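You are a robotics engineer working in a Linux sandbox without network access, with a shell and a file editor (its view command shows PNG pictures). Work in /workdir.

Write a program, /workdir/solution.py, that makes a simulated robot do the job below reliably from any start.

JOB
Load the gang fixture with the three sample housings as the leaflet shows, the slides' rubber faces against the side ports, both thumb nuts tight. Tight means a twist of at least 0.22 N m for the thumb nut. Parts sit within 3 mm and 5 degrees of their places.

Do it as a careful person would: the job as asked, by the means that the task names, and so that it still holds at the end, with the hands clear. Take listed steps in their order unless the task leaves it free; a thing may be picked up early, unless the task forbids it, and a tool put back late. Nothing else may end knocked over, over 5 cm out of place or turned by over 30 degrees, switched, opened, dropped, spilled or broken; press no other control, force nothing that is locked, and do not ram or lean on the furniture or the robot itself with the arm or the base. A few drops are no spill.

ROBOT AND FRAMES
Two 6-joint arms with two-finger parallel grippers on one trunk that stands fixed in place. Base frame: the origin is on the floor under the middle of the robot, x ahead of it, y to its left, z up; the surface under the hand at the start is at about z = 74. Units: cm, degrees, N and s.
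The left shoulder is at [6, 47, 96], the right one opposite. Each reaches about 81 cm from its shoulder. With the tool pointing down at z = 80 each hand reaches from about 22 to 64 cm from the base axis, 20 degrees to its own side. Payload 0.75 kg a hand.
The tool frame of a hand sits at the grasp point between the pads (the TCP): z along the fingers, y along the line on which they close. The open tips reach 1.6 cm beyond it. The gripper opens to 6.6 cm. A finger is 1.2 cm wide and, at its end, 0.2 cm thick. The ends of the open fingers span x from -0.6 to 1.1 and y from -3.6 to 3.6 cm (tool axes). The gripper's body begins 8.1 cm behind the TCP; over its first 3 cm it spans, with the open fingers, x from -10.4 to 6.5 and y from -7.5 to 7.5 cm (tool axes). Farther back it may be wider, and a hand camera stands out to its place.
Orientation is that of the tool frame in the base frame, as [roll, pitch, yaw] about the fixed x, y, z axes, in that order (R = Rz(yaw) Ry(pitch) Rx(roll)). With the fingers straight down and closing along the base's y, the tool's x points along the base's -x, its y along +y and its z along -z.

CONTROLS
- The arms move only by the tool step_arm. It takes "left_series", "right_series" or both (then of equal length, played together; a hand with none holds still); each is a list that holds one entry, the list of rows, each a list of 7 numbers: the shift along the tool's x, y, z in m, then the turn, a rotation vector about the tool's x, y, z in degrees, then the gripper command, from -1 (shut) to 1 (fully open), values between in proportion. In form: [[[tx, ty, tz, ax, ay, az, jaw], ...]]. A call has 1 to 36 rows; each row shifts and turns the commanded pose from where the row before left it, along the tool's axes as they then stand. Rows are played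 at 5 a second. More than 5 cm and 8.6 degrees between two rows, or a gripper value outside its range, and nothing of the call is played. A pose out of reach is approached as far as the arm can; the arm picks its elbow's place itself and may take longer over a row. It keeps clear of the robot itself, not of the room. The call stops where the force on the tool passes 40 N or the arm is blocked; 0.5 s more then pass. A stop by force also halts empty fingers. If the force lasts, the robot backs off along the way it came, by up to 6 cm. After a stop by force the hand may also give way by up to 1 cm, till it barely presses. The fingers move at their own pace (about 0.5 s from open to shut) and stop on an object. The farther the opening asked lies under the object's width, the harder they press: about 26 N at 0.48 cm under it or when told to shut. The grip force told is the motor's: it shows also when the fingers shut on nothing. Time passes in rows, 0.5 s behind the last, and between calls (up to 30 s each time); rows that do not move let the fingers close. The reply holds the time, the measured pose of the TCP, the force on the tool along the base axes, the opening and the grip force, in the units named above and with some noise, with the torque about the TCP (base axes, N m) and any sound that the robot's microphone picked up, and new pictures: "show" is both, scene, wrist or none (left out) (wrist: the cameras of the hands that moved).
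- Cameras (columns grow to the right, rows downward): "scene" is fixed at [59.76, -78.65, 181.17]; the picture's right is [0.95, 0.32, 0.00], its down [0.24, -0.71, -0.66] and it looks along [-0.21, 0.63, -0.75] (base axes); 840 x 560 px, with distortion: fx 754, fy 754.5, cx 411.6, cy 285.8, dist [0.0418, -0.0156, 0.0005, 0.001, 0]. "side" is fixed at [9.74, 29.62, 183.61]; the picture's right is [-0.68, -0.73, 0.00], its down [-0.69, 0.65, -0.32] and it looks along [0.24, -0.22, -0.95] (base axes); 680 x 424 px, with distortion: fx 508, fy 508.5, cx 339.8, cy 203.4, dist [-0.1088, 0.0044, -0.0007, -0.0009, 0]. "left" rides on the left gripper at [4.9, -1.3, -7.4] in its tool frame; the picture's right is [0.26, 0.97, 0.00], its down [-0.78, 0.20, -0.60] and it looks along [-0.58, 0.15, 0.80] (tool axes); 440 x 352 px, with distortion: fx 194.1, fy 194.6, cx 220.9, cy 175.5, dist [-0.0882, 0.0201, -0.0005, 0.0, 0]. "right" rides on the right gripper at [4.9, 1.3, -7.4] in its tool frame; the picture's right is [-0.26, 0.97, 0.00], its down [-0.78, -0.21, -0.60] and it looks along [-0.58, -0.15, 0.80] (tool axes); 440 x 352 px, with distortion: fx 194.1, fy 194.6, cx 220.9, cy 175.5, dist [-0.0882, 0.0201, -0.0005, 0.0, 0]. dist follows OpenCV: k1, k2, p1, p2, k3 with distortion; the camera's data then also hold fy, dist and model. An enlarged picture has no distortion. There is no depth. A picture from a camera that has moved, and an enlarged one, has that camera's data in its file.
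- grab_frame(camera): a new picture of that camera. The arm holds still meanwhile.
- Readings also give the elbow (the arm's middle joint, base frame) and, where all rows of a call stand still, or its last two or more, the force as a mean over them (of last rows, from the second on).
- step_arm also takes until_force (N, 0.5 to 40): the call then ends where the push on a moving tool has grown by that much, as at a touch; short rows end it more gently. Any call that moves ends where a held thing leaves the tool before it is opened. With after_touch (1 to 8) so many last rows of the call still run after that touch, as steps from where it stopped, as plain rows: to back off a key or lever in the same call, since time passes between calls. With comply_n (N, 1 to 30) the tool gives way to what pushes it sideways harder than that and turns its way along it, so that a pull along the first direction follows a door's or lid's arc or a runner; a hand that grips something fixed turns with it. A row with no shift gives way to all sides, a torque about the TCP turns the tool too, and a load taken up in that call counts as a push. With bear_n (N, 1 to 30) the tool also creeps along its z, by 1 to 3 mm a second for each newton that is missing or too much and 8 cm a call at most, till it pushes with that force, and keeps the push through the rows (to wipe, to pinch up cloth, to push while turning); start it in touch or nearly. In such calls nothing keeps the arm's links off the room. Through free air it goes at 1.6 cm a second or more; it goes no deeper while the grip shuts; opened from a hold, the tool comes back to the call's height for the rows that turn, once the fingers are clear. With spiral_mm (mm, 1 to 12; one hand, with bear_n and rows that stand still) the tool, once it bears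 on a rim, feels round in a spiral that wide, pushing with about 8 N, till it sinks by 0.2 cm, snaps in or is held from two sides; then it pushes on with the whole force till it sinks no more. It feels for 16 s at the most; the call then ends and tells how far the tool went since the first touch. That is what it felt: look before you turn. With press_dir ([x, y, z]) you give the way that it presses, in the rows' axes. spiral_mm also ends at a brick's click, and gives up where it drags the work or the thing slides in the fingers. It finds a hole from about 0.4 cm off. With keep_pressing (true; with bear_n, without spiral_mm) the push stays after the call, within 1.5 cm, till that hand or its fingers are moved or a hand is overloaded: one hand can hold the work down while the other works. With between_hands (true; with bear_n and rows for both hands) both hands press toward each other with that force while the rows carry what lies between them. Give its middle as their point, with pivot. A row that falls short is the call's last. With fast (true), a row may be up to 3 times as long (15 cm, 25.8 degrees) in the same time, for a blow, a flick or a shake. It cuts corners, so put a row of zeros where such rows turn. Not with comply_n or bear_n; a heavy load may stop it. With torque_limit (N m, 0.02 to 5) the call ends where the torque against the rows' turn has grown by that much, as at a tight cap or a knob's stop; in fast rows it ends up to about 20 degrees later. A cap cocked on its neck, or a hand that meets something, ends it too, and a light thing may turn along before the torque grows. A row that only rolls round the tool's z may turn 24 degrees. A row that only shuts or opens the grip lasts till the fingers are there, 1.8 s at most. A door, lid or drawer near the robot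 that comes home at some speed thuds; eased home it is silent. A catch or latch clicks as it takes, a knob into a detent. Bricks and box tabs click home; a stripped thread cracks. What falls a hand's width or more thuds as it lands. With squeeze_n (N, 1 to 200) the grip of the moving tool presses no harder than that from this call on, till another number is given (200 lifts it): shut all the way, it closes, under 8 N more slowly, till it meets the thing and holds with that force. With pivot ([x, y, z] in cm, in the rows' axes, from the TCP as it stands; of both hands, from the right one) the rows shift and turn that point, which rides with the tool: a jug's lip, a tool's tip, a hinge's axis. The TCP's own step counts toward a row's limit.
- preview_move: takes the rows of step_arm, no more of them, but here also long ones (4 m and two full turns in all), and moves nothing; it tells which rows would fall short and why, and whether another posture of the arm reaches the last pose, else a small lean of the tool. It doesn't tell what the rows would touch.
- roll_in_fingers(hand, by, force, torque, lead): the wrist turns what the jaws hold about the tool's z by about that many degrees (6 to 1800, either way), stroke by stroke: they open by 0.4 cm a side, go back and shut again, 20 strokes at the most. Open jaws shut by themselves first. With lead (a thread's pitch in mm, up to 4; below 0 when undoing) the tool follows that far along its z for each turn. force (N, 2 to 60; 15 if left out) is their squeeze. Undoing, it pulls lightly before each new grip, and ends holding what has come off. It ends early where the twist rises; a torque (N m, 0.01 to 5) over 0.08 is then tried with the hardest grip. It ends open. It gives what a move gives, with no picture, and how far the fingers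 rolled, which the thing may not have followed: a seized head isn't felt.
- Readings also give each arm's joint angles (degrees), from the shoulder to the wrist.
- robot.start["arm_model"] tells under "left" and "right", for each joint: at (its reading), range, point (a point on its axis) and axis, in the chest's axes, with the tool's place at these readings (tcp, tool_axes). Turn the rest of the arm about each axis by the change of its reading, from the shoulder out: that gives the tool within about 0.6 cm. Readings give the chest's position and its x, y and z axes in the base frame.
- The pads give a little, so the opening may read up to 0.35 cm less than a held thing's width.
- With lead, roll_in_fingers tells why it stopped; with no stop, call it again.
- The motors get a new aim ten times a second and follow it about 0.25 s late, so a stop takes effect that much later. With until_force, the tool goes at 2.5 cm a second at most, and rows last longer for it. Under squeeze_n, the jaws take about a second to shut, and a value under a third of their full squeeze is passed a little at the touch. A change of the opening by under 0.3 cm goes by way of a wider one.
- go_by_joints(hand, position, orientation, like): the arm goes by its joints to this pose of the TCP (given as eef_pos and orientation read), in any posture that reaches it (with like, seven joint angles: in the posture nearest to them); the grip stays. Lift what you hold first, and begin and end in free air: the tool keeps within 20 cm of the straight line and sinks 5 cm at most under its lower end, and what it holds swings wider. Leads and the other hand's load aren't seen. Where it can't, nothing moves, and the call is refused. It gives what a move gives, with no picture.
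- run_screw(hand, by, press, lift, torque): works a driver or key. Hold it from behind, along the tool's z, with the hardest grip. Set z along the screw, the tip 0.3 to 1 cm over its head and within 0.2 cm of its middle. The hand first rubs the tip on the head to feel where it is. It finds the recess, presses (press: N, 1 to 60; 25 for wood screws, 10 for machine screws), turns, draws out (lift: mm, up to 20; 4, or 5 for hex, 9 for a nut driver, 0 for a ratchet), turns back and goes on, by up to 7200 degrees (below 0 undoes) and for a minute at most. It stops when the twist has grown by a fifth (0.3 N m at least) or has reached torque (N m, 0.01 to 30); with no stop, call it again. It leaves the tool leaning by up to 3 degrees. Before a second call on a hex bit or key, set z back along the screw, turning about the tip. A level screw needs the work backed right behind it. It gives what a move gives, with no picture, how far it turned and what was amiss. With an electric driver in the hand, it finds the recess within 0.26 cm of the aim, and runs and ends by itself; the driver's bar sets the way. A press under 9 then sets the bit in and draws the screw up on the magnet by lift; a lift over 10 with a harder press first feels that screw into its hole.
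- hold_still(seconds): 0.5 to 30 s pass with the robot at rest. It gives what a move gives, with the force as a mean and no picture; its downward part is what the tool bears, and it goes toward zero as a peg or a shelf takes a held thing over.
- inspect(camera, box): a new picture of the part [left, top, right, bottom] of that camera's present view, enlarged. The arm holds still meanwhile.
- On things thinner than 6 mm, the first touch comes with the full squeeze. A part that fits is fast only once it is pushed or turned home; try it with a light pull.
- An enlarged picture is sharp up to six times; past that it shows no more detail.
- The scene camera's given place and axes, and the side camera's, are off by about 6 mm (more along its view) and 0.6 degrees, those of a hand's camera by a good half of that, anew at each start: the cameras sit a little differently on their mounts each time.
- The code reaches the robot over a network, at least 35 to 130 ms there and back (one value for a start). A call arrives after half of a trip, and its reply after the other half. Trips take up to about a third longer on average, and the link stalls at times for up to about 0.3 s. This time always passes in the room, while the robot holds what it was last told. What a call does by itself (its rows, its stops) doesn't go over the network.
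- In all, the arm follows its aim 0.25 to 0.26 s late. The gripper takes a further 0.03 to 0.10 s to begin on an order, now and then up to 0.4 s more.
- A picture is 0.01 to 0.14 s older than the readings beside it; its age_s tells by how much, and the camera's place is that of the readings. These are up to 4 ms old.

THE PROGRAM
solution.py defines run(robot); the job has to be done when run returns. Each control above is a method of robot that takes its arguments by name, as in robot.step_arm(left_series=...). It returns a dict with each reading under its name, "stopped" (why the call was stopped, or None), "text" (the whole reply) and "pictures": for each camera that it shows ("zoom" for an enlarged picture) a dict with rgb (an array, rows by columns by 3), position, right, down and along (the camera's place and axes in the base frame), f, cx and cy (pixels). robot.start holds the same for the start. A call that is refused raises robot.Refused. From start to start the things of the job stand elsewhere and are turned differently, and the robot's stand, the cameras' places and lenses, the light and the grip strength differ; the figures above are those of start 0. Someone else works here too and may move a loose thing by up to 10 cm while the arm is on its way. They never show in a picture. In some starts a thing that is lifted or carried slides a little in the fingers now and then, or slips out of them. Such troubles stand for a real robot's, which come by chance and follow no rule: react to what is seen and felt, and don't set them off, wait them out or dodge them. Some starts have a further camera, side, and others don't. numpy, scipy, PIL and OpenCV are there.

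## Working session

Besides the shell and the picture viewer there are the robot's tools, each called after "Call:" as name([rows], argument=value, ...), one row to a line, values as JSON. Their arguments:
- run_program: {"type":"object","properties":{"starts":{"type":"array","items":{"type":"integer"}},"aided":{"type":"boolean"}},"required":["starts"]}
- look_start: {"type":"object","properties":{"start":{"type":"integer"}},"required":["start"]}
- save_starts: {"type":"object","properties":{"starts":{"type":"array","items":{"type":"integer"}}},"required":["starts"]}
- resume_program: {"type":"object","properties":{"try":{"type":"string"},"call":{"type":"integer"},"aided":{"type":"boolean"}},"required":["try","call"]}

Start 0 reads:
t: 0.0
left_eef_pos: [27.32, 9.58, 106.77]
left_orientation: [178.9, -0.6, 179.8]
left_contact_force: [-1.0, 0.1, -0.3]
left_ft_torque: [-0.04, -0.04, 0.03]
left_width: 6.59
left_grip_force: 0.0
left_joint angles: [60.3, 15.4, 0.0, 68.1, 0.0, 97.8, 60.1]
left_elbow: [12.79, 34.93, 123.31]
right_eef_pos: [26.52, -11.6, 109.13]
right_orientation: [-179.0, -0.5, -179.8]
right_contact_force: [0.1, 0.4, 0.3]
right_ft_torque: [-0.04, 0.02, -0.03]
right_width: 6.58
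right_grip_force: 0.1
right_joint angles: [59.9, 11.3, 0.0, 69.5, -0.1, 100.4, 59.7]
right_elbow: [11.97, -36.95, 124.27]
chest position: [-0.02, -0.02, 96.01]
chest axes: [[1.0, 0.0, 0.0], [0.0, 1.0, 0.0], [0.0, 0.0, 1.0]]
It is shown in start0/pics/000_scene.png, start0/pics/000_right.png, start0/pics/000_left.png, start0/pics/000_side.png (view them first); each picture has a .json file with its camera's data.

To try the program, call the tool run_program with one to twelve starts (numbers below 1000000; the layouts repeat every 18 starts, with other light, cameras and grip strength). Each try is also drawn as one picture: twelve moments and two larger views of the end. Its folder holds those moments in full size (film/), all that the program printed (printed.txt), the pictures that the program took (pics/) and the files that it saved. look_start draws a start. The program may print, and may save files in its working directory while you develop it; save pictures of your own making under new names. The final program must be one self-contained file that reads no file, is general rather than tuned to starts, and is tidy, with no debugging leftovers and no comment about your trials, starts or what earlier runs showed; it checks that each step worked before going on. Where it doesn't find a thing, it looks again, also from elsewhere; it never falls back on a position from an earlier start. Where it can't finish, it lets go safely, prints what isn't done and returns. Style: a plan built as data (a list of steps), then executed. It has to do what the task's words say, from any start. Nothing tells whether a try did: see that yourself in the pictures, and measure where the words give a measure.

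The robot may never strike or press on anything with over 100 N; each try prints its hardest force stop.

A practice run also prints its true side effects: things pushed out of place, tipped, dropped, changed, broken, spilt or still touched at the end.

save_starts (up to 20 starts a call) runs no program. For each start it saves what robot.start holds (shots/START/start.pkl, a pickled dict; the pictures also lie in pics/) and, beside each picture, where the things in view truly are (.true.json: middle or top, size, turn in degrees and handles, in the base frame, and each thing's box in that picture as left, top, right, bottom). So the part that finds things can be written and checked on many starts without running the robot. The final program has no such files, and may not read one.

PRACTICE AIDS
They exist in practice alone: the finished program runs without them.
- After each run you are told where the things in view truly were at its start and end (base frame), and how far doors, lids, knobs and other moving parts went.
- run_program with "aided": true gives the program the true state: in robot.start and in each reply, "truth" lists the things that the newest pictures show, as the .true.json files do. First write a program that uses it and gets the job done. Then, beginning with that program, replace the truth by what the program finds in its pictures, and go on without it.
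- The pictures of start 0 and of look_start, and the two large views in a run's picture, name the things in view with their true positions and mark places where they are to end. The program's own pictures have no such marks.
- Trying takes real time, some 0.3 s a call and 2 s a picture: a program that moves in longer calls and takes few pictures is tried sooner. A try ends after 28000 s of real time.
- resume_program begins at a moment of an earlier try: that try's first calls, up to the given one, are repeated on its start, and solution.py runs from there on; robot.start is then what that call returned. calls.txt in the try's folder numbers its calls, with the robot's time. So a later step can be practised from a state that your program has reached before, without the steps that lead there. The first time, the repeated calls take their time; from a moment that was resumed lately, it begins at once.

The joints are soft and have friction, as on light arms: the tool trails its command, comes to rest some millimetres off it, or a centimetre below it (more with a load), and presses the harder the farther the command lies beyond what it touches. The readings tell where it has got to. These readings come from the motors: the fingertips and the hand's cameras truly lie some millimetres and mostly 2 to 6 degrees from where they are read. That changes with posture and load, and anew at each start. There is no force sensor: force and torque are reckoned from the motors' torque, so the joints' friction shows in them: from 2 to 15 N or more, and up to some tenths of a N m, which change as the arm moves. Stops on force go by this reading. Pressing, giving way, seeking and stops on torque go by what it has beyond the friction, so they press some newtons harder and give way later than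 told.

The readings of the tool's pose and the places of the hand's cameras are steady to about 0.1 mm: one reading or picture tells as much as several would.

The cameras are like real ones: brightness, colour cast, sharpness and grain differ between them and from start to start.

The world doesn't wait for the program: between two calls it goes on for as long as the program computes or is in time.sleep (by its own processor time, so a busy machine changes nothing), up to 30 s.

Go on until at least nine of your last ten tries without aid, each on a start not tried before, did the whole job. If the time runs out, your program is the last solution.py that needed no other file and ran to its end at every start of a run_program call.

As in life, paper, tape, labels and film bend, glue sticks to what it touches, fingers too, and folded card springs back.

```bash
cd /workdir; ls -laR . | head -50; cat start0/pics/*.json; nproc; free -g; python3 -c "import cv2, scipy, numpy; print(cv2.__version__, scipy.__version__, numpy.__version__)"
```

```text
.:
total 16
drwxr-xr-x  4 agent agent 4096 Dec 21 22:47 .
drwxr-xr-x 22 root  root  4096 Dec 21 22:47 ..
drwxr-xr-x  2 agent agent 4096 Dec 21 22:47 pics
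drwxr-xr-x  3 agent agent 4096 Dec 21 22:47 start0

./pics:
total 8
drwxr-xr-x 2 agent agent 4096 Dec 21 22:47 .
drwxr-xr-x 4 agent agent 4096 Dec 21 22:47 ..

./start0:
total 12
drwxr-xr-x 3 agent agent 4096 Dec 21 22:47 .
drwxr-xr-x 4 agent agent 4096 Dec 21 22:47 ..
drwxr-xr-x 2 agent agent 4096 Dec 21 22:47 pics

./start0/pics:
total 1452
drwxr-xr-x 2 agent agent   4096 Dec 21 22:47 .
drwxr-xr-x 3 agent agent   4096 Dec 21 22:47 ..
-rw-r--r-- 1 agent agent    269 Jan  1  1970 000_left.json
-rw-r--r-- 1 agent agent 238189 Jan  1  1970 000_left.png
-rw-r--r-- 1 agent agent    275 Jan  1  1970 000_right.json
-rw-r--r-- 1 agent agent 206564 Jan  1  1970 000_right.png
-rw-r--r-- 1 agent agent    272 Jan  1  1970 000_scene.json
-rw-r--r-- 1 agent agent 597358 Jan  1  1970 000_scene.png
-rw-r--r-- 1 agent agent    275 Jan  1  1970 000_side.json
-rw-r--r-- 1 agent agent 411942 Jan  1  1970 000_side.png
{"position": [22.5, 8.13, 114.19], "right": [-0.2517, 0.9676, 0.0212], "down": [0.7832, 0.1907, 0.5918], "along": [0.5686, 0.1655, -0.8058], "f": 194.1, "cx": 220.9, "cy": 175.5, "fy": 194.6, "dist": [-0.0882, 0.0201, -0.0005, 0.0, 0], "model": "radial", "age_s": 0.03}{"position": [21.69, -10.17, 116.58], "right": [0.2531, 0.9672, -0.0199], "down": [0.7815, -0.1923, 0.5937], "along": [0.5704, -0.1658, -0.8044], "f": 194.1, "cx": 220.9, "cy": 175.5, "fy": 194.6, "dist": [-0.0882, 0.0201, -0.0005, 0.0, 0], "model": "radial", "age_s": 0.053}{"position": [59.76, -78.65, 181.17], "right": [0.9461, 0.3237, 0.0], "down": [0.243, -0.7102, -0.6607], "along": [-0.2139, 0.6251, -0.7506], "f": 754.0, "cx": 411.6, "cy": 285.8, "fy": 754.5, "dist": [0.0418, -0.0156, 0.0005, 0.001, 0], "model": "radial", "age_s": 0.024}{"position": [9.74, 29.62, 183.61], "right": [-0.6822, -0.7311, 0.0], "down":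 [-0.6917, 0.6454, -0.3239], "along": [0.2368, -0.221, -0.9461], "f": 508.0, "cx": 339.8, "cy": 203.4, "fy": 508.5, "dist": [-0.1088, 0.0044, -0.0007, -0.0009, 0], "model": "radial", "age_s": 0.022}2
               total        used        free      shared  buff/cache   available
Mem:               3           0           3           0           0           3
Swap:              0           0           0
4.12.0 1.16.1 2.3.5
```

View /workdir/start0/pics/000_scene.png

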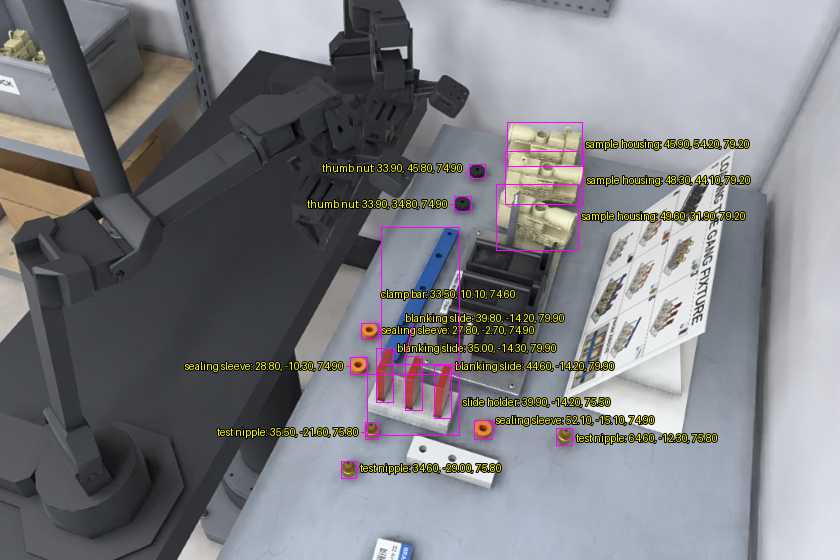

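View /workdir/start0/pics/000_right.png

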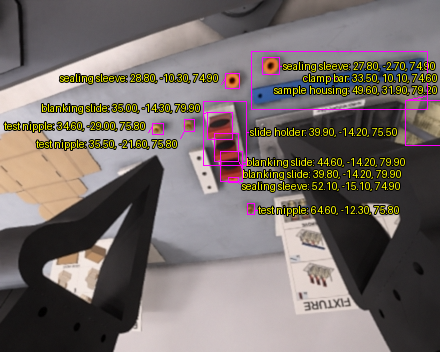

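View /workdir/start0/pics/000_left.png

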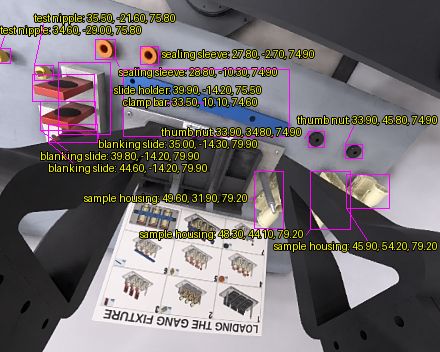

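View /workdir/start0/pics/000_side.png

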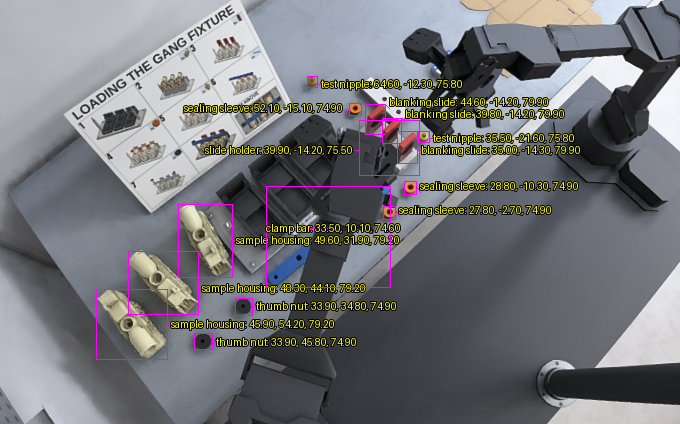

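```bash
cd /workdir; cat > solution.py <<'EOF'
import pickle
def run(robot):
    print(robot.start.keys())
    print(robot.start['text'])
    print(robot.start['arm_model'])
    print(robot.start.get('truth'))
    for cam, box in [('side',[60,0,290,220]),('side',[60,60,180,180]),('side',[130,20,250,140]),('side',[110,100,230,220]),('side',[180,40,300,160]),
                     ('left',[90,190,270,340]),
                     ('scene',[560,140,750,420]),('scene',[430,190,580,400]),('scene',[490,110,600,260]),('scene',[340,310,510,500])]:
        r = robot.inspect(camera=cam, box=box)
        print(r['text'], {k:(v if k!='rgb' else v.shape) for k,v in r['pictures']['zoom'].items()})
EOF
```

```text
(no output)
```

Call:
run_program(starts=[0], aided=true)

```text
start 0: the program ran to its end; ended at 1 s after 10 calls; force stops 0; side effects: none; picture: runs/001_start0/film.png
truly, at the start (base frame, cm): sample housing middle [49.6, 31.9, 79.2], turned 170.0 degrees; blanking slide middle [35.0, -14.3, 79.9], turned -89.0 degrees; sealing sleeve middle [27.8, -2.7, 74.9], turned -15.0 degrees; test nipple middle [34.6, -29.0, 75.8], turned -110.0 degrees; sample housing middle [48.3, 44.1, 79.2], turned -173.0 degrees; blanking slide middle [39.8, -14.2, 79.9], turned -89.0 degrees; sealing sleeve middle [28.8, -10.3, 74.9], turned -6.0 degrees; test nipple middle [64.6, -12.3, 75.8], turned 161.0 degrees; sample housing middle [45.9, 54.2, 79.2], turned 1.0 degrees; blanking slide middle [44.6, -14.2, 79.9], turned -89.0 degrees; sealing sleeve middle [52.1, -15.1, 74.9], turned 171.0 degrees; test nipple middle [35.5, -21.6, 75.8], turned 15.0 degrees; clamp bar middle [33.5, 10.1, 74.6], turned -92.0 degrees; thumb nut middle [33.9, 34.8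, 74.9], turned -1.0 degrees; thumb nut middle [33.9, 45.8, 74.9], turned 168.0 degrees; slide holder middle [39.9, -14.2, 75.5], turned -89.0 degrees
truly, at the end (base frame, cm): sample housing middle [49.6, 31.9, 79.2], turned 170.0 degrees; blanking slide middle [35.0, -14.3, 79.9], turned -89.0 degrees; sealing sleeve middle [27.8, -2.7, 74.9], turned -15.0 degrees; test nipple middle [34.6, -29.0, 75.8], turned -110.0 degrees; sample housing middle [48.3, 44.1, 79.2], turned -173.0 degrees; blanking slide middle [39.8, -14.2, 79.9], turned -89.0 degrees; sealing sleeve middle [28.8, -10.3, 74.9], turned -6.0 degrees; test nipple middle [64.6, -12.3, 75.8], turned 161.0 degrees; sample housing middle [45.9, 54.2, 79.2], turned 1.0 degrees; blanking slide middle [44.6, -14.2, 79.9], turned -89.0 degrees; sealing sleeve middle [52.1, -15.1, 74.9], turned 171.0 degrees; test nipple middle [35.5, -21.6, 75.8], turned 15.0 degrees; clamp bar middle [33.5, 10.1, 74.6], turned -92.0 degrees; thumb nut middle [33.9, 34.8, 74.9], turned -1.0 degrees; thumb nut middle [33.9, 45.8, 74.9], turned 168.0 degrees; slide holder middle [39.9, -14.2, 75.5], turned -89.0 degrees
21 , -0.9461]), 'f': 1707.7, 'cx': 1102.3, 'cy': 502.6, 'age_s': 0.035, 'rgb': (423, 680, 3)}
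3.37 times; it has an f, cx and cy of its own {'position': array([  9.74,  29.62, 183.61]), 'right': array([-0.6822, -0.7311,  0.    ]), 'down': array([-0.6917,  0.6454, -0.3239]), 'along': array([ 0.2368, -0.221 , -0.9461]), 'f': 1710.1, 'cx': 856.9, 'cy': 637.5, 'age_s': 0.025, 'rgb': (423, 680, 3)}
3.44 times; it has an f, cx and cy of its own {'position': array([  9.74,  29.62, 183.61]), 'right': array([-0.6822, -0.7311,  0.    ]), 'down': array([-0.6917,  0.6454, -0.3239]), 'along': array([ 0.2368, -0.221 , -0.9461]), 'f': 1748.3, 'cx': 935.9, 'cy': 364.8, 'age_s': 0.028, 'rgb': (423, 680, 3)}
3.43 times; it has an f, cx and cy of its own {'position': array([  9.74,  29.62, 183.61]), 'right': array([-0.6822, -0.7311,  0.    ]), 'down': array([-0.6917,  0.6454, -0.3239]), 'along': array([ 0.2368, -0.221 , -0.9461]), 'f': 1743.1, 'cx': 688.3, 'cy': 572.3, 'age_s': 0.031, 'rgb': (423, 680, 3)}
2.13 times; it has an f, cx and cy of its own {'position': array([ 22.5 ,   8.1 , 114.17]), 'right': array([-0.2515,  0.9676,  0.0193]), 'down': array([0.7843, 0.1921, 0.5898]), 'along': array([ 0.567 ,  0.1636, -0.8073]), 'f': 412.6, 'cx': 316.2, 'cy': -30.9, 'age_s': 0.019, 'rgb': (351, 440, 3)}
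2.02 times; it has an f, cx and cy of its own {'position': array([ 59.76, -78.65, 181.17]), 'right': array([0.9461, 0.3237, 0.    ]), 'down': array([ 0.243 , -0.7102, -0.6607]), 'along': array([-0.2139,  0.6251, -0.7506]), 'f': 1525.8, 'cx': -19.9, 'cy': 293.7, 'age_s': 0.05, 'rgb': (564, 840, 3)}
2.69 times; it has an f, cx and cy of its own {'position': array([ 59.76, -78.65, 181.17]), 'right': array([0.9461, 0.3237, 0.    ]), 'down': array([ 0.243 , -0.7102, -0.6607]), 'along': array([-0.2139,  0.6251, -0.7506]), 'f': 2029.1, 'cx': 169.3, 'cy': 257.4, 'age_s': 0.05, 'rgb': (564, 840, 3)}
3.77 times; it has an f, cx and cy of its own {'position': array([ 59.76, -78.65, 181.17]), 'right': array([0.9461, 0.3237, 0.    ]), 'down': array([ 0.243 , -0.7102, -0.6607]), 'along': array([-0.2139,  0.6251, -0.7506]), 'f': 2845.6, 'cx': -81.9, 'cy': 661.2, 'age_s': 0.026, 'rgb': (564, 840, 3)}
2.98 times; it has an f, cx and cy of its own {'position': array([ 59.76, -78.65, 181.17]), 'right': array([0.9461, 0.3237, 0.    ]), 'down': array([ 0.243 , -0.7102, -0.6607]), 'along': array([-0.2139,  0.6251, -0.7506]), 'f': 2250.1, 'cx': 380.1, 'cy': -72.2, 'age_s': 0.026, 'rgb': (564, 840, 3)}
```

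Call:
save_starts(starts=[0,1,2,3,4,5,6,7,8,9,10,11,12,13,14,15,16,17])

```text
shots/0: start.pkl, pics/000_scene.true.json, pics/000_right.true.json, pics/000_left.true.json, pics/000_side.true.json
shots/1: start.pkl, pics/000_scene.true.json, pics/000_right.true.json, pics/000_left.true.json, pics/000_side.true.json
shots/2: start.pkl, pics/000_scene.true.json, pics/000_right.true.json, pics/000_left.true.json, pics/000_side.true.json
shots/3: start.pkl, pics/000_scene.true.json, pics/000_right.true.json, pics/000_left.true.json, pics/000_side.true.json
shots/4: start.pkl, pics/000_scene.true.json, pics/000_right.true.json, pics/000_left.true.json, pics/000_side.true.json
shots/5: start.pkl, pics/000_scene.true.json, pics/000_right.true.json, pics/000_left.true.json, pics/000_side.true.json
shots/6: start.pkl, pics/000_scene.true.json, pics/000_right.true.json, pics/000_left.true.json, pics/000_side.true.json
shots/7: start.pkl, pics/000_scene.true.json, pics/000_right.true.json, pics/000_left.true.json, pics/000_side.true.json
shots/8: start.pkl, pics/000_scene.true.json, pics/000_right.true.json, pics/000_left.true.json, pics/000_side.true.json
shots/9: start.pkl, pics/000_scene.true.json, pics/000_right.true.json, pics/000_left.true.json, pics/000_side.true.json
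shots/10: start.pkl, pics/000_scene.true.json, pics/000_right.true.json, pics/000_left.true.json, pics/000_side.true.json
shots/11: start.pkl, pics/000_scene.true.json, pics/000_right.true.json, pics/000_left.true.json, pics/000_side.true.json
shots/12: start.pkl, pics/000_scene.true.json, pics/000_right.true.json, pics/000_left.true.json, pics/000_side.true.json
shots/13: start.pkl, pics/000_scene.true.json, pics/000_right.true.json, pics/000_left.true.json, pics/000_side.true.json
shots/14: start.pkl, pics/000_scene.true.json, pics/000_right.true.json, pics/000_left.true.json, pics/000_side.true.json
shots/15: start.pkl, pics/000_scene.true.json, pics/000_right.true.json, pics/000_left.true.json, pics/000_side.true.json
shots/16: start.pkl, pics/000_scene.true.json, pics/000_right.true.json, pics/000_left.true.json, pics/000_side.true.json
shots/17: start.pkl, pics/000_scene.true.json, pics/000_right.true.json, pics/000_left.true.json, pics/000_side.true.json
```

```bash
cd /workdir; ls -R runs/001_start0; head -c 7000 runs/001_start0/printed.txt; cat shots/0/pics/000_scene.true.json; ls shots/*/pics/*side.png
```

```text
runs/001_start0:
calls.txt
film
film.png
pics
printed.txt
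solution.py

runs/001_start0/film:
00_0s.png
01_0s.png
02_0s.png
03_0s.png
04_0s.png
05_0s.png
06_1s.png
07_1s.png
08_1s.png
09_1s.png
10_1s.png
11_1s.png

runs/001_start0/pics:
000_left.json
000_left.png
000_right.json
000_right.png
000_scene.json
000_scene.png
000_side.json
000_side.png
001_zoom.json
001_zoom.png
002_zoom.json
002_zoom.png
003_zoom.json
003_zoom.png
004_zoom.json
004_zoom.png
005_zoom.json
005_zoom.png
006_zoom.json
006_zoom.png
007_zoom.json
007_zoom.png
008_zoom.json
008_zoom.png
009_zoom.json
009_zoom.png
010_zoom.json
010_zoom.png
dict_keys(['stopped', 'text', 't', 'left_eef_pos', 'left_orientation', 'left_contact_force', 'left_ft_torque', 'left_width', 'left_grip_force', 'left_joint angles', 'left_elbow', 'right_eef_pos', 'right_orientation', 'right_contact_force', 'right_ft_torque', 'right_width', 'right_grip_force', 'right_joint angles', 'right_elbow', 'chest position', 'chest axes', 'truth', 'pictures', 'arm_model'])
t: 0.0
left_eef_pos: [27.32, 9.58, 106.77]
left_orientation: [178.9, -0.6, 179.8]
left_contact_force: [-1.0, 0.1, -0.3]
left_ft_torque: [-0.04, -0.04, 0.03]
left_width: 6.59
left_grip_force: 0.0
left_joint angles: [60.3, 15.4, 0.0, 68.1, 0.0, 97.8, 60.1]
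left_elbow: [12.79, 34.93, 123.31]
right_eef_pos: [26.52, -11.6, 109.13]
right_orientation: [-179.0, -0.5, -179.8]
right_contact_force: [0.1, 0.4, 0.3]
right_ft_torque: [-0.04, 0.02, -0.03]
right_width: 6.58
right_grip_force: 0.1
right_joint angles: [59.9, 11.3, 0.0, 69.5, -0.1, 100.4, 59.7]
right_elbow: [11.97, -36.95, 124.27]
chest position: [-0.02, -0.02, 96.01]
chest axes: [[1.0, 0.0, 0.0], [0.0, 1.0, 0.0], [0.0, 0.0, 1.0]]
{'left': {'at': [60.33, 15.41, 0.0, 68.08, 0.02, 97.82, 60.06], 'range': [[-175.0, 175.0], [-104.0, 70.0], [0.0, 0.0], [2.0, 178.0], [-175.0, 175.0], [-105.0, 126.0], [-175.0, 175.0]], 'point': [[6.0, 47.0, -4.8], [6.0, 47.0, 0.0], [6.0, 47.0, 0.0], [12.79, 35.09, 27.34], [22.62, 17.82, 29.61], [27.54, 9.19, 30.74], [27.42, 9.39, 20.27]], 'axis': [[0.0, 0.0, -1.0], [0.8689, 0.495, 0.0], [0.0, 0.0, 0.0], [0.8689, 0.495, 0.0], [-0.4918, 0.8633, -0.1134], [0.8689, 0.4949, -0.0003], [0.0116, -0.0196, 0.9997]], 'slides': [False, False, False, False, False, False, False], 'tcp': [27.32, 9.58, 10.77], 'tool_axes': [[-0.9999, 0.0039, 0.0109], [0.0042, 0.9998, 0.0196], [-0.0108, 0.0196, -0.9997]]}, 'right': {'at': [59.94, 11.27, 0.0, 69.45, -0.08, 100.42, 59.69], 'range': [[-175.0, 175.0], [-104.0, 70.0], [0.0, 0.0], [2.0, 178.0], [-175.0, 175.0], [-105.0, 126.0], [-175.0, 175.0]], 'point': [[6.0, -47.0, -4.81], [6.0, -47.0, 0.0], [6.0, -47.0, 0.0], [11.86, -36.87, 28.26], [21.75, -19.79, 31.48], [26.69, -11.25, 33.1], [26.6, -11.44, 22.63]], 'axis': [[0.0, 0.0, 1.0], [-0.8655, 0.501, 0.0], [0.0, 0.0, 0.0], [-0.8655, 0.501, 0.0], [0.4944, 0.8541, 0.1613], [-0.8654, 0.5012, -0.0013], [-0.0088, -0.0178, -0.9998]], 'slides': [False, False, False, False, False, False, False], 'tcp': [26.53, -11.6, 13.13], 'tool_axes': [[-1.0, -0.0032, 0.008], [-0.0034, 0.9998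, -0.0178], [-0.008, -0.0178, -0.9998]]}}
[{'name': 'sample housing', 'centre': [49.6, 31.9, 79.2], 'size': [14.8, 5.2, 10.4], 'yaw': 170.0, 'tilt': 0, 'foot_top_z': [74.0, 84.4]}, {'name': 'blanking slide', 'centre': [35.0, -14.3, 79.9], 'size': [4.4, 1.3, 10.6], 'yaw': -89.0, 'tilt': 0, 'foot_top_z': [74.6, 85.2]}, {'name': 'sealing sleeve', 'centre': [27.8, -2.7, 74.9], 'size': [2.8, 2.8, 1.9], 'yaw': -15.0, 'tilt': 0, 'foot_top_z': [74.0, 75.8]}, {'name': 'test nipple', 'centre': [34.6, -29.0, 75.8], 'size': [2.2, 2.2, 3.7], 'yaw': -110.0, 'tilt': 0, 'foot_top_z': [74.0, 77.7]}, {'name': 'sample housing', 'centre': [48.3, 44.1, 79.2], 'size': [14.8, 5.2, 10.4], 'yaw': -173.0, 'tilt': 0, 'foot_top_z': [74.0, 84.4]}, {'name': 'blanking slide', 'centre': [39.8, -14.2, 79.9], 'size': [4.4, 1.3, 10.6], 'yaw': -89.0, 'tilt': 0, 'foot_top_z': [74.6, 85.2]}, {'name': 'sealing sleeve', 'centre': [28.8, -10.3, 74.9], 'size': [2.8, 2.8, 1.9], 'yaw': -6.0, 'tilt': 0, 'foot_top_z': [74.0, 75.8]}, {'name': 'test nipple', 'centre': [64.6, -12.3, 75.8], 'size': [2.2, 2.2, 3.7], 'yaw': 161.0, 'tilt': 0, 'foot_top_z': [74.0, 77.7]}, {'name': 'sample housing', 'centre': [45.9, 54.2, 79.2], 'size': [14.8, 5.2, 10.4], 'yaw': 1.0, 'tilt': 0, 'foot_top_z': [74.0, 84.4]}, {'name': 'blanking slide', 'centre': [44.6, -14.2, 79.9], 'size': [4.4, 1.3, 10.6], 'yaw': -89.0, 'tilt': 0, 'foot_top_z': [74.6, 85.2]}, {'name': 'sealing sleeve', 'centre': [52.1, -15.1, 74.9], 'size': [2.8, 2.8, 1.9], 'yaw': 171.0, 'tilt': 0, 'foot_top_z': [74.0, 75.8]}, {'name': 'test nipple', 'centre': [35.5, -21.6, 75.8], 'size': [2.2, 2.2, 3.7], 'yaw': 15.0, 'tilt': 0, 'foot_top_z': [74.0, 77.7]}, {'name': 'clamp bar', 'centre': [33.5, 10.1, 74.6], 'size': [34.0, 3.0, 1.2], 'yaw': -92.0, 'tilt': 0, 'foot_top_z': [74.0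, 75.2]}, {'name': 'thumb nut', 'centre': [33.9, 34.8, 74.9], 'size': [3.4, 3.4, 1.8], 'yaw': -1.0, 'tilt': 0, 'foot_top_z': [74.0, 75.8]}, {'name': 'thumb nut', 'centre': [33.9, 45.8, 74.9], 'size': [3.4, 3.4, 1.8], 'yaw': 168.0, 'tilt': 0, 'foot_top_z': [74.0, 75.8]}, {'name': 'slide holder', 'centre': [39.9, -14.2, 75.5], 'size': [6.4, 13.6, 3.0], 'yaw': -89.0, 'tilt': 0, 'foot_top_z': [74.0, 77.0]}]
1.83 times; it has an f, cx and cy of its own {'position': array([  9.74,  29.62, 183.61]), 'right': array([-0.6822, -0.7311,  0.    ]), 'down': array([-0.6917,  0.6454, -0.3239]), 'along': array([ 0.2368, -0.221 , -0.9461]), 'f': 928.3, 'cx': 655.2, 'cy': 391.7, 'age_s': 0.021, 'rgb': (423, 680, 3)}
3.36 times; it has an f, cx and cy of its own {'position': array([  9.74,  29.62, 183.61]), 'right': array([-0.6822, -0.7311,  0.    ]), 'down': array([-0.6917,  0.6454, -0.3239]), 'along': array([ 0.2368, -0.221 , -0.9461]), 'f': 1707.7, 'cx': 1102.3, 'cy': 502.6, 'age_s': 0.035, 'rgb': (423, 680, 3)}
3.37 times; it has an f, cx and cy of its own {'position': array([  9.74,  29.62, 183.61]), 'right': array([-0.6822, -0.7311,  0.    ]), 'down': array([-0.6917,  0.6454, -0.3239]), 'along': array([ 0.2368, -0.221 , -0.9461]), 'f': 1710.1, 'cx': 856.9, 'cy': 637.5, 'age_s': 0.025, 'rgb': (423, 680, 3)}
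3.44 times; it has an f, cx and cy of its own {'position': array([  9.74,  29.62, 183.61]), 'right': array([-0.6822, -0.7311,  0.    ]), 'down': array([-0.6917,  0.6454, -0.3239]), 'along': array([ 0.2368, -0.221 , -0.9461]), 'f': 1748.3, 'cx': 935.9, 'cy': 364.8, 'age_s': 0.028, 'rgb': (423, 680, 3)}
3.43 times; it has an f, cx and cy of its own {'position': array([  9.74,  29.62, 183.61]), 'right': array([-0.6822, -0.7311,  0.    ]), 'down': array([-0.6917,  0.6454, -0.3239]), 'along': array([ 0.2368, -0.221 , -0.9461]), 'f': 1743.1, 'cx': 688.3, 'cy': 572.3, 'age_s': 0.031, 'rgb': (423, 680, 3)}
2.13 times; it has an f, cx and cy of its own {'position': array([ 22.5 ,   8.1 , 114.17]), 'right': array([-0.2515,  0.9676,  0.0193]), 'down': array([0.7843, 0.1921, 0.5898]), 'along': array([ 0.567 ,  0.1636, -0.8073]), 'f': 412.6, 'cx': 316.2, 'cy': -30.9, 'age_s': 0.019, 'rgb': (351, 440, 3)}
2.02 times; it has an f, cx and cy of its own {'position': array([ 59.76, -78.65, 181.17]), 'right': array([0.9461, 0.3237, 0.    ]), 'down': array([ 0.243 , -0.7102, -0.6607]), 'along': array([-0.2139,  0.6251, -0.7506]), 'f': 1525.8, 'cx': -19.9, 'cy': 293.7, 'age_s': 0.05, 'rgb': (564, 840, 3)}
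2.69 times; it has an f, cx and cy of its own {'position': array([ 59.76, -78.65, 181.17]), 'right': array([0.9461, 0.3237, 0.    ]), 'down': array([ 0.243 , -0.7102, -0.6607]), 'along': array([-0.2139,  0.6251, -0.7506]), '{"time_s": 0.0, "things": [{"name": "sample housing", "centre": [49.6, 31.9, 79.2], "size": [14.8, 5.2, 10.4], "yaw": 170.0, "tilt": 0, "foot_top_z": [74.0, 84.4], "box": [496, 184, 578, 250]}, {"name": "blanking slide", "centre": [35.0, -14.3, 79.9], "size": [4.4, 1.3, 10.6], "yaw": -89.0, "tilt": 0, "foot_top_z": [74.6, 85.2], "box": [376, 348, 393, 402]}, {"name": "sealing sleeve", "centre": [27.8, -2.7, 74.9], "size": [2.8, 2.8, 1.9], "yaw": -15.0, "tilt": 0, "foot_top_z": [74.0, 75.8], "box": [361, 323, 378, 339]}, {"name": "test nipple", "centre": [34.6, -29.0, 75.8], "size": [2.2, 2.2, 3.7], "yaw": -110.0, "tilt": 0, "foot_top_z": [74.0, 77.7], "box": [341, 461, 356, 478]}, {"name": "sample housing", "centre": [48.3, 44.1, 79.2], "size": [14.8, 5.2, 10.4], "yaw": -173.0, "tilt": 0, "foot_top_z": [74.0, 84.4], "box": [505, 151, 583, 204]}, {"name": "blanking slide", "centre": [39.8, -14.2, 79.9], "size": [4.4, 1.3, 10.6], "yaw": -89.0, "tilt": 0, "foot_top_z": [74.6, 85.2], "box": [405, 356, 422, 410]}, {"name": "sealing sleeve", "centre": [28.8, -10.3, 74.9], "size": [2.8, 2.8, 1.9], "yaw": -6.0, "tilt": 0, "foot_top_z": [74.0, 75.8], "box": [350, 357, 367, 374]}, {"name": "test nipple", "centre": [64.6, -12.3, 75.8], "size": [2.2, 2.2, 3.7], "yaw": 161.0, "tilt": 0, "foot_top_z": [74.0, 77.7], "box": [556, 428, 572, 445]}, {"name": "sample housing", "centre": [45.9, 54.2, 79.2], "size": [14.8, 5.2, 10.4], "yaw": 1.0, "tilt": 0, "foot_top_z": [74.0, 84.4], "box": [507, 122, 582, 166]}, {"name": "blanking slide", "centre": [44.6, -14.2, 79.9], "size":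 [4.4, 1.3, 10.6], "yaw": -89.0, "tilt": 0, "foot_top_z": [74.6, 85.2], "box": [434, 365, 451, 418]}, {"name": "sealing sleeve", "centre": [52.1, -15.1, 74.9], "size": [2.8, 2.8, 1.9], "yaw": 171.0, "tilt": 0, "foot_top_z": [74.0, 75.8], "box": [474, 420, 492, 439]}, {"name": "test nipple", "centre": [35.5, -21.6, 75.8], "size": [2.2, 2.2, 3.7], "yaw": 15.0, "tilt": 0, "foot_top_z": [74.0, 77.7], "box": [365, 422, 378, 439]}, {"name": "clamp bar", "centre": [33.5, 10.1, 74.6], "size": [34.0, 3.0, 1.2], "yaw": -92.0, "tilt": 0, "foot_top_z": [74.0, 75.2], "box": [381, 227, 459, 364]}, {"name": "thumb nut", "centre": [33.9, 34.8, 74.9], "size": [3.4, 3.4, 1.8], "yaw": -1.0, "tilt": 0, "foot_top_z": [74.0, 75.8], "box": [454, 196, 471, 211]}, {"name": "thumb nut", "centre": [33.9, 45.8, 74.9], "size": [3.4, 3.4, 1.8], "yaw": 168.0, "tilt": 0, "foot_top_z": [74.0, 75.8], "box": [469, 164, 485, 178]}, {"name": "slide holder", "centre": [39.9, -14.2, 75.5], "size": [6.4, 13.6, 3.0], "yaw": -89.0, "tilt": 0, "foot_top_z": [74.0, 77.0], "box": [367, 374, 459, 435]}]}shots/0/pics/000_side.png
shots/1/pics/000_side.png
shots/10/pics/000_side.png
shots/11/pics/000_side.png
shots/12/pics/000_side.png
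shots/13/pics/000_side.png
shots/14/pics/000_side.png
shots/15/pics/000_side.png
shots/16/pics/000_side.png
shots/17/pics/000_side.png
shots/2/pics/000_side.png
shots/3/pics/000_side.png
shots/4/pics/000_side.png
shots/5/pics/000_side.png
shots/6/pics/000_side.png
shots/7/pics/000_side.png
shots/8/pics/000_side.png
shots/9/pics/000_side.png
```

View /workdir/runs/001_start0/pics/001_zoom.png

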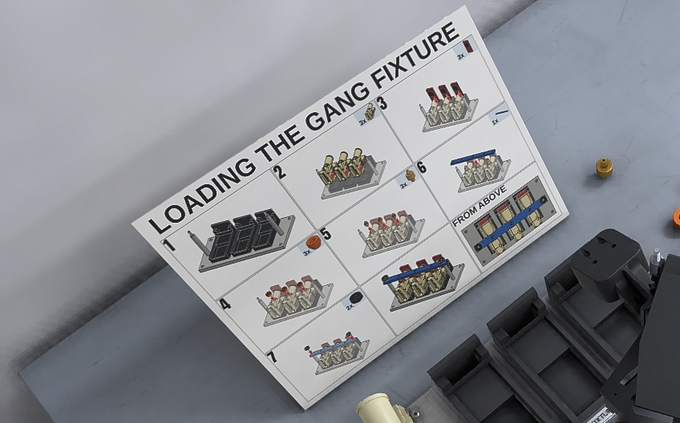

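View /workdir/runs/001_start0/pics/008_zoom.png

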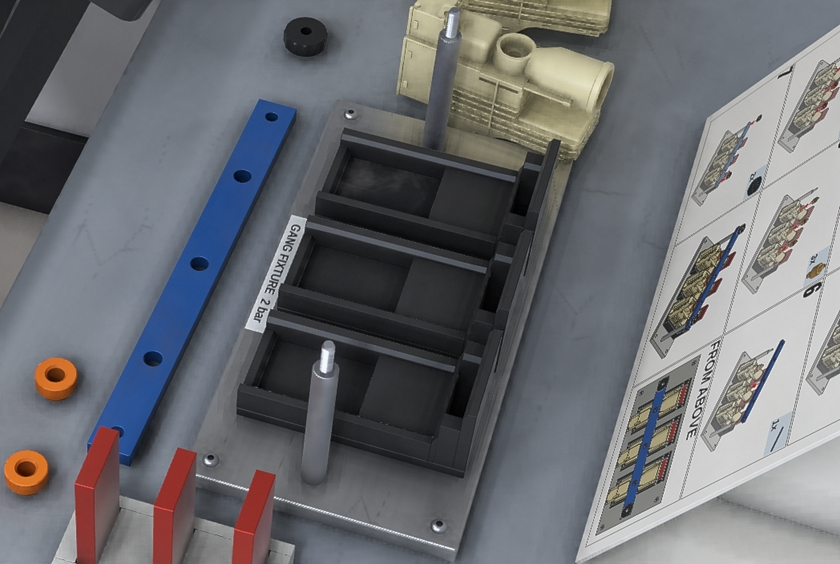

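View /workdir/runs/001_start0/pics/009_zoom.png

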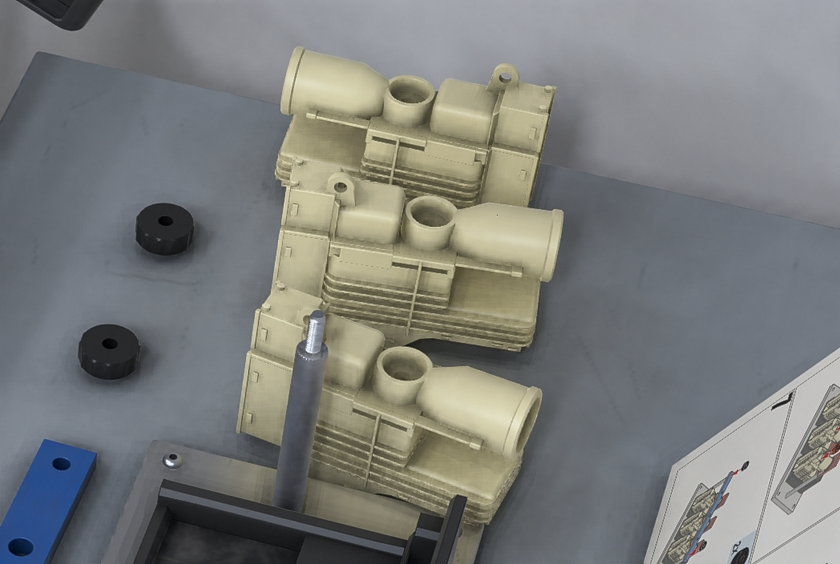

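View /workdir/runs/001_start0/pics/010_zoom.png

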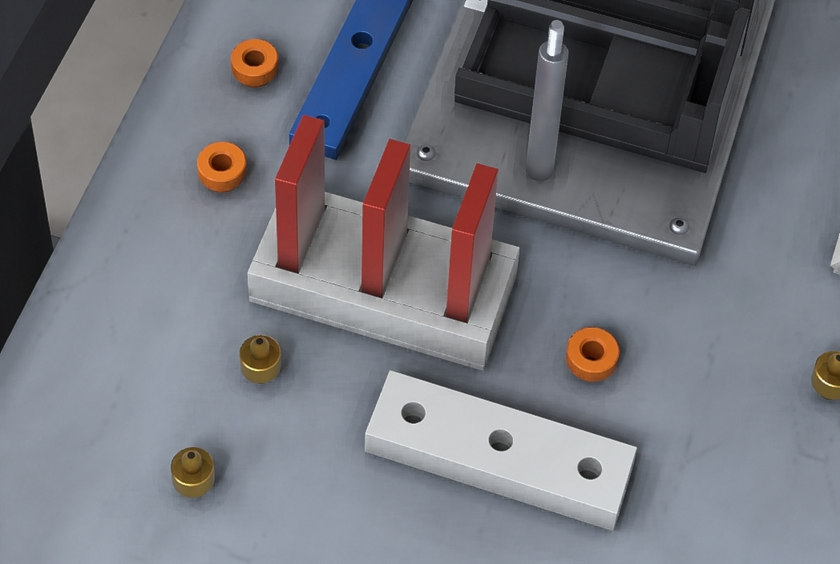

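```bash
cd /workdir; mkdir -p tmp; cat > mont.py <<'EOF'
import sys, cv2, numpy as np
def mont(files, out, cols=3, w=None, labels=True):
    ims=[cv2.imread(f) if isinstance(f,str) else f for f in files]
    if w: ims=[cv2.resize(i,(w,int(i.shape[0]*w/i.shape[1])),interpolation=cv2.INTER_AREA if w<i.shape[1] else cv2.INTER_CUBIC) for i in ims]
    H=max(i.shape[0] for i in ims); W=max(i.shape[1] for i in ims)
    rows=(len(ims)+cols-1)//cols
    o=np.zeros((rows*H,cols*W,3),np.uint8)
    for k,i in enumerate(ims):
        i=i.copy()
        if labels and isinstance(files[k],str): cv2.putText(i,files[k][-28:],(3,12),0,0.4,(0,255,255),1)
        o[k//cols*H:k//cols*H+i.shape[0],k%cols*W:k%cols*W+i.shape[1]]=i
    cv2.imwrite(out,o)
if __name__=='__main__':
    mont(sys.argv[4:],sys.argv[1],int(sys.argv[2]),int(sys.argv[3]) or None)
EOF
python3 mont.py tmp/a.png 3 640 shots/{1,2,3,4,5,6,7,8,9}/pics/000_scene.png
python3 mont.py tmp/b.png 2 0 runs/001_start0/pics/00{2,3,4,5}_zoom.png
```

```text
(no output)
```

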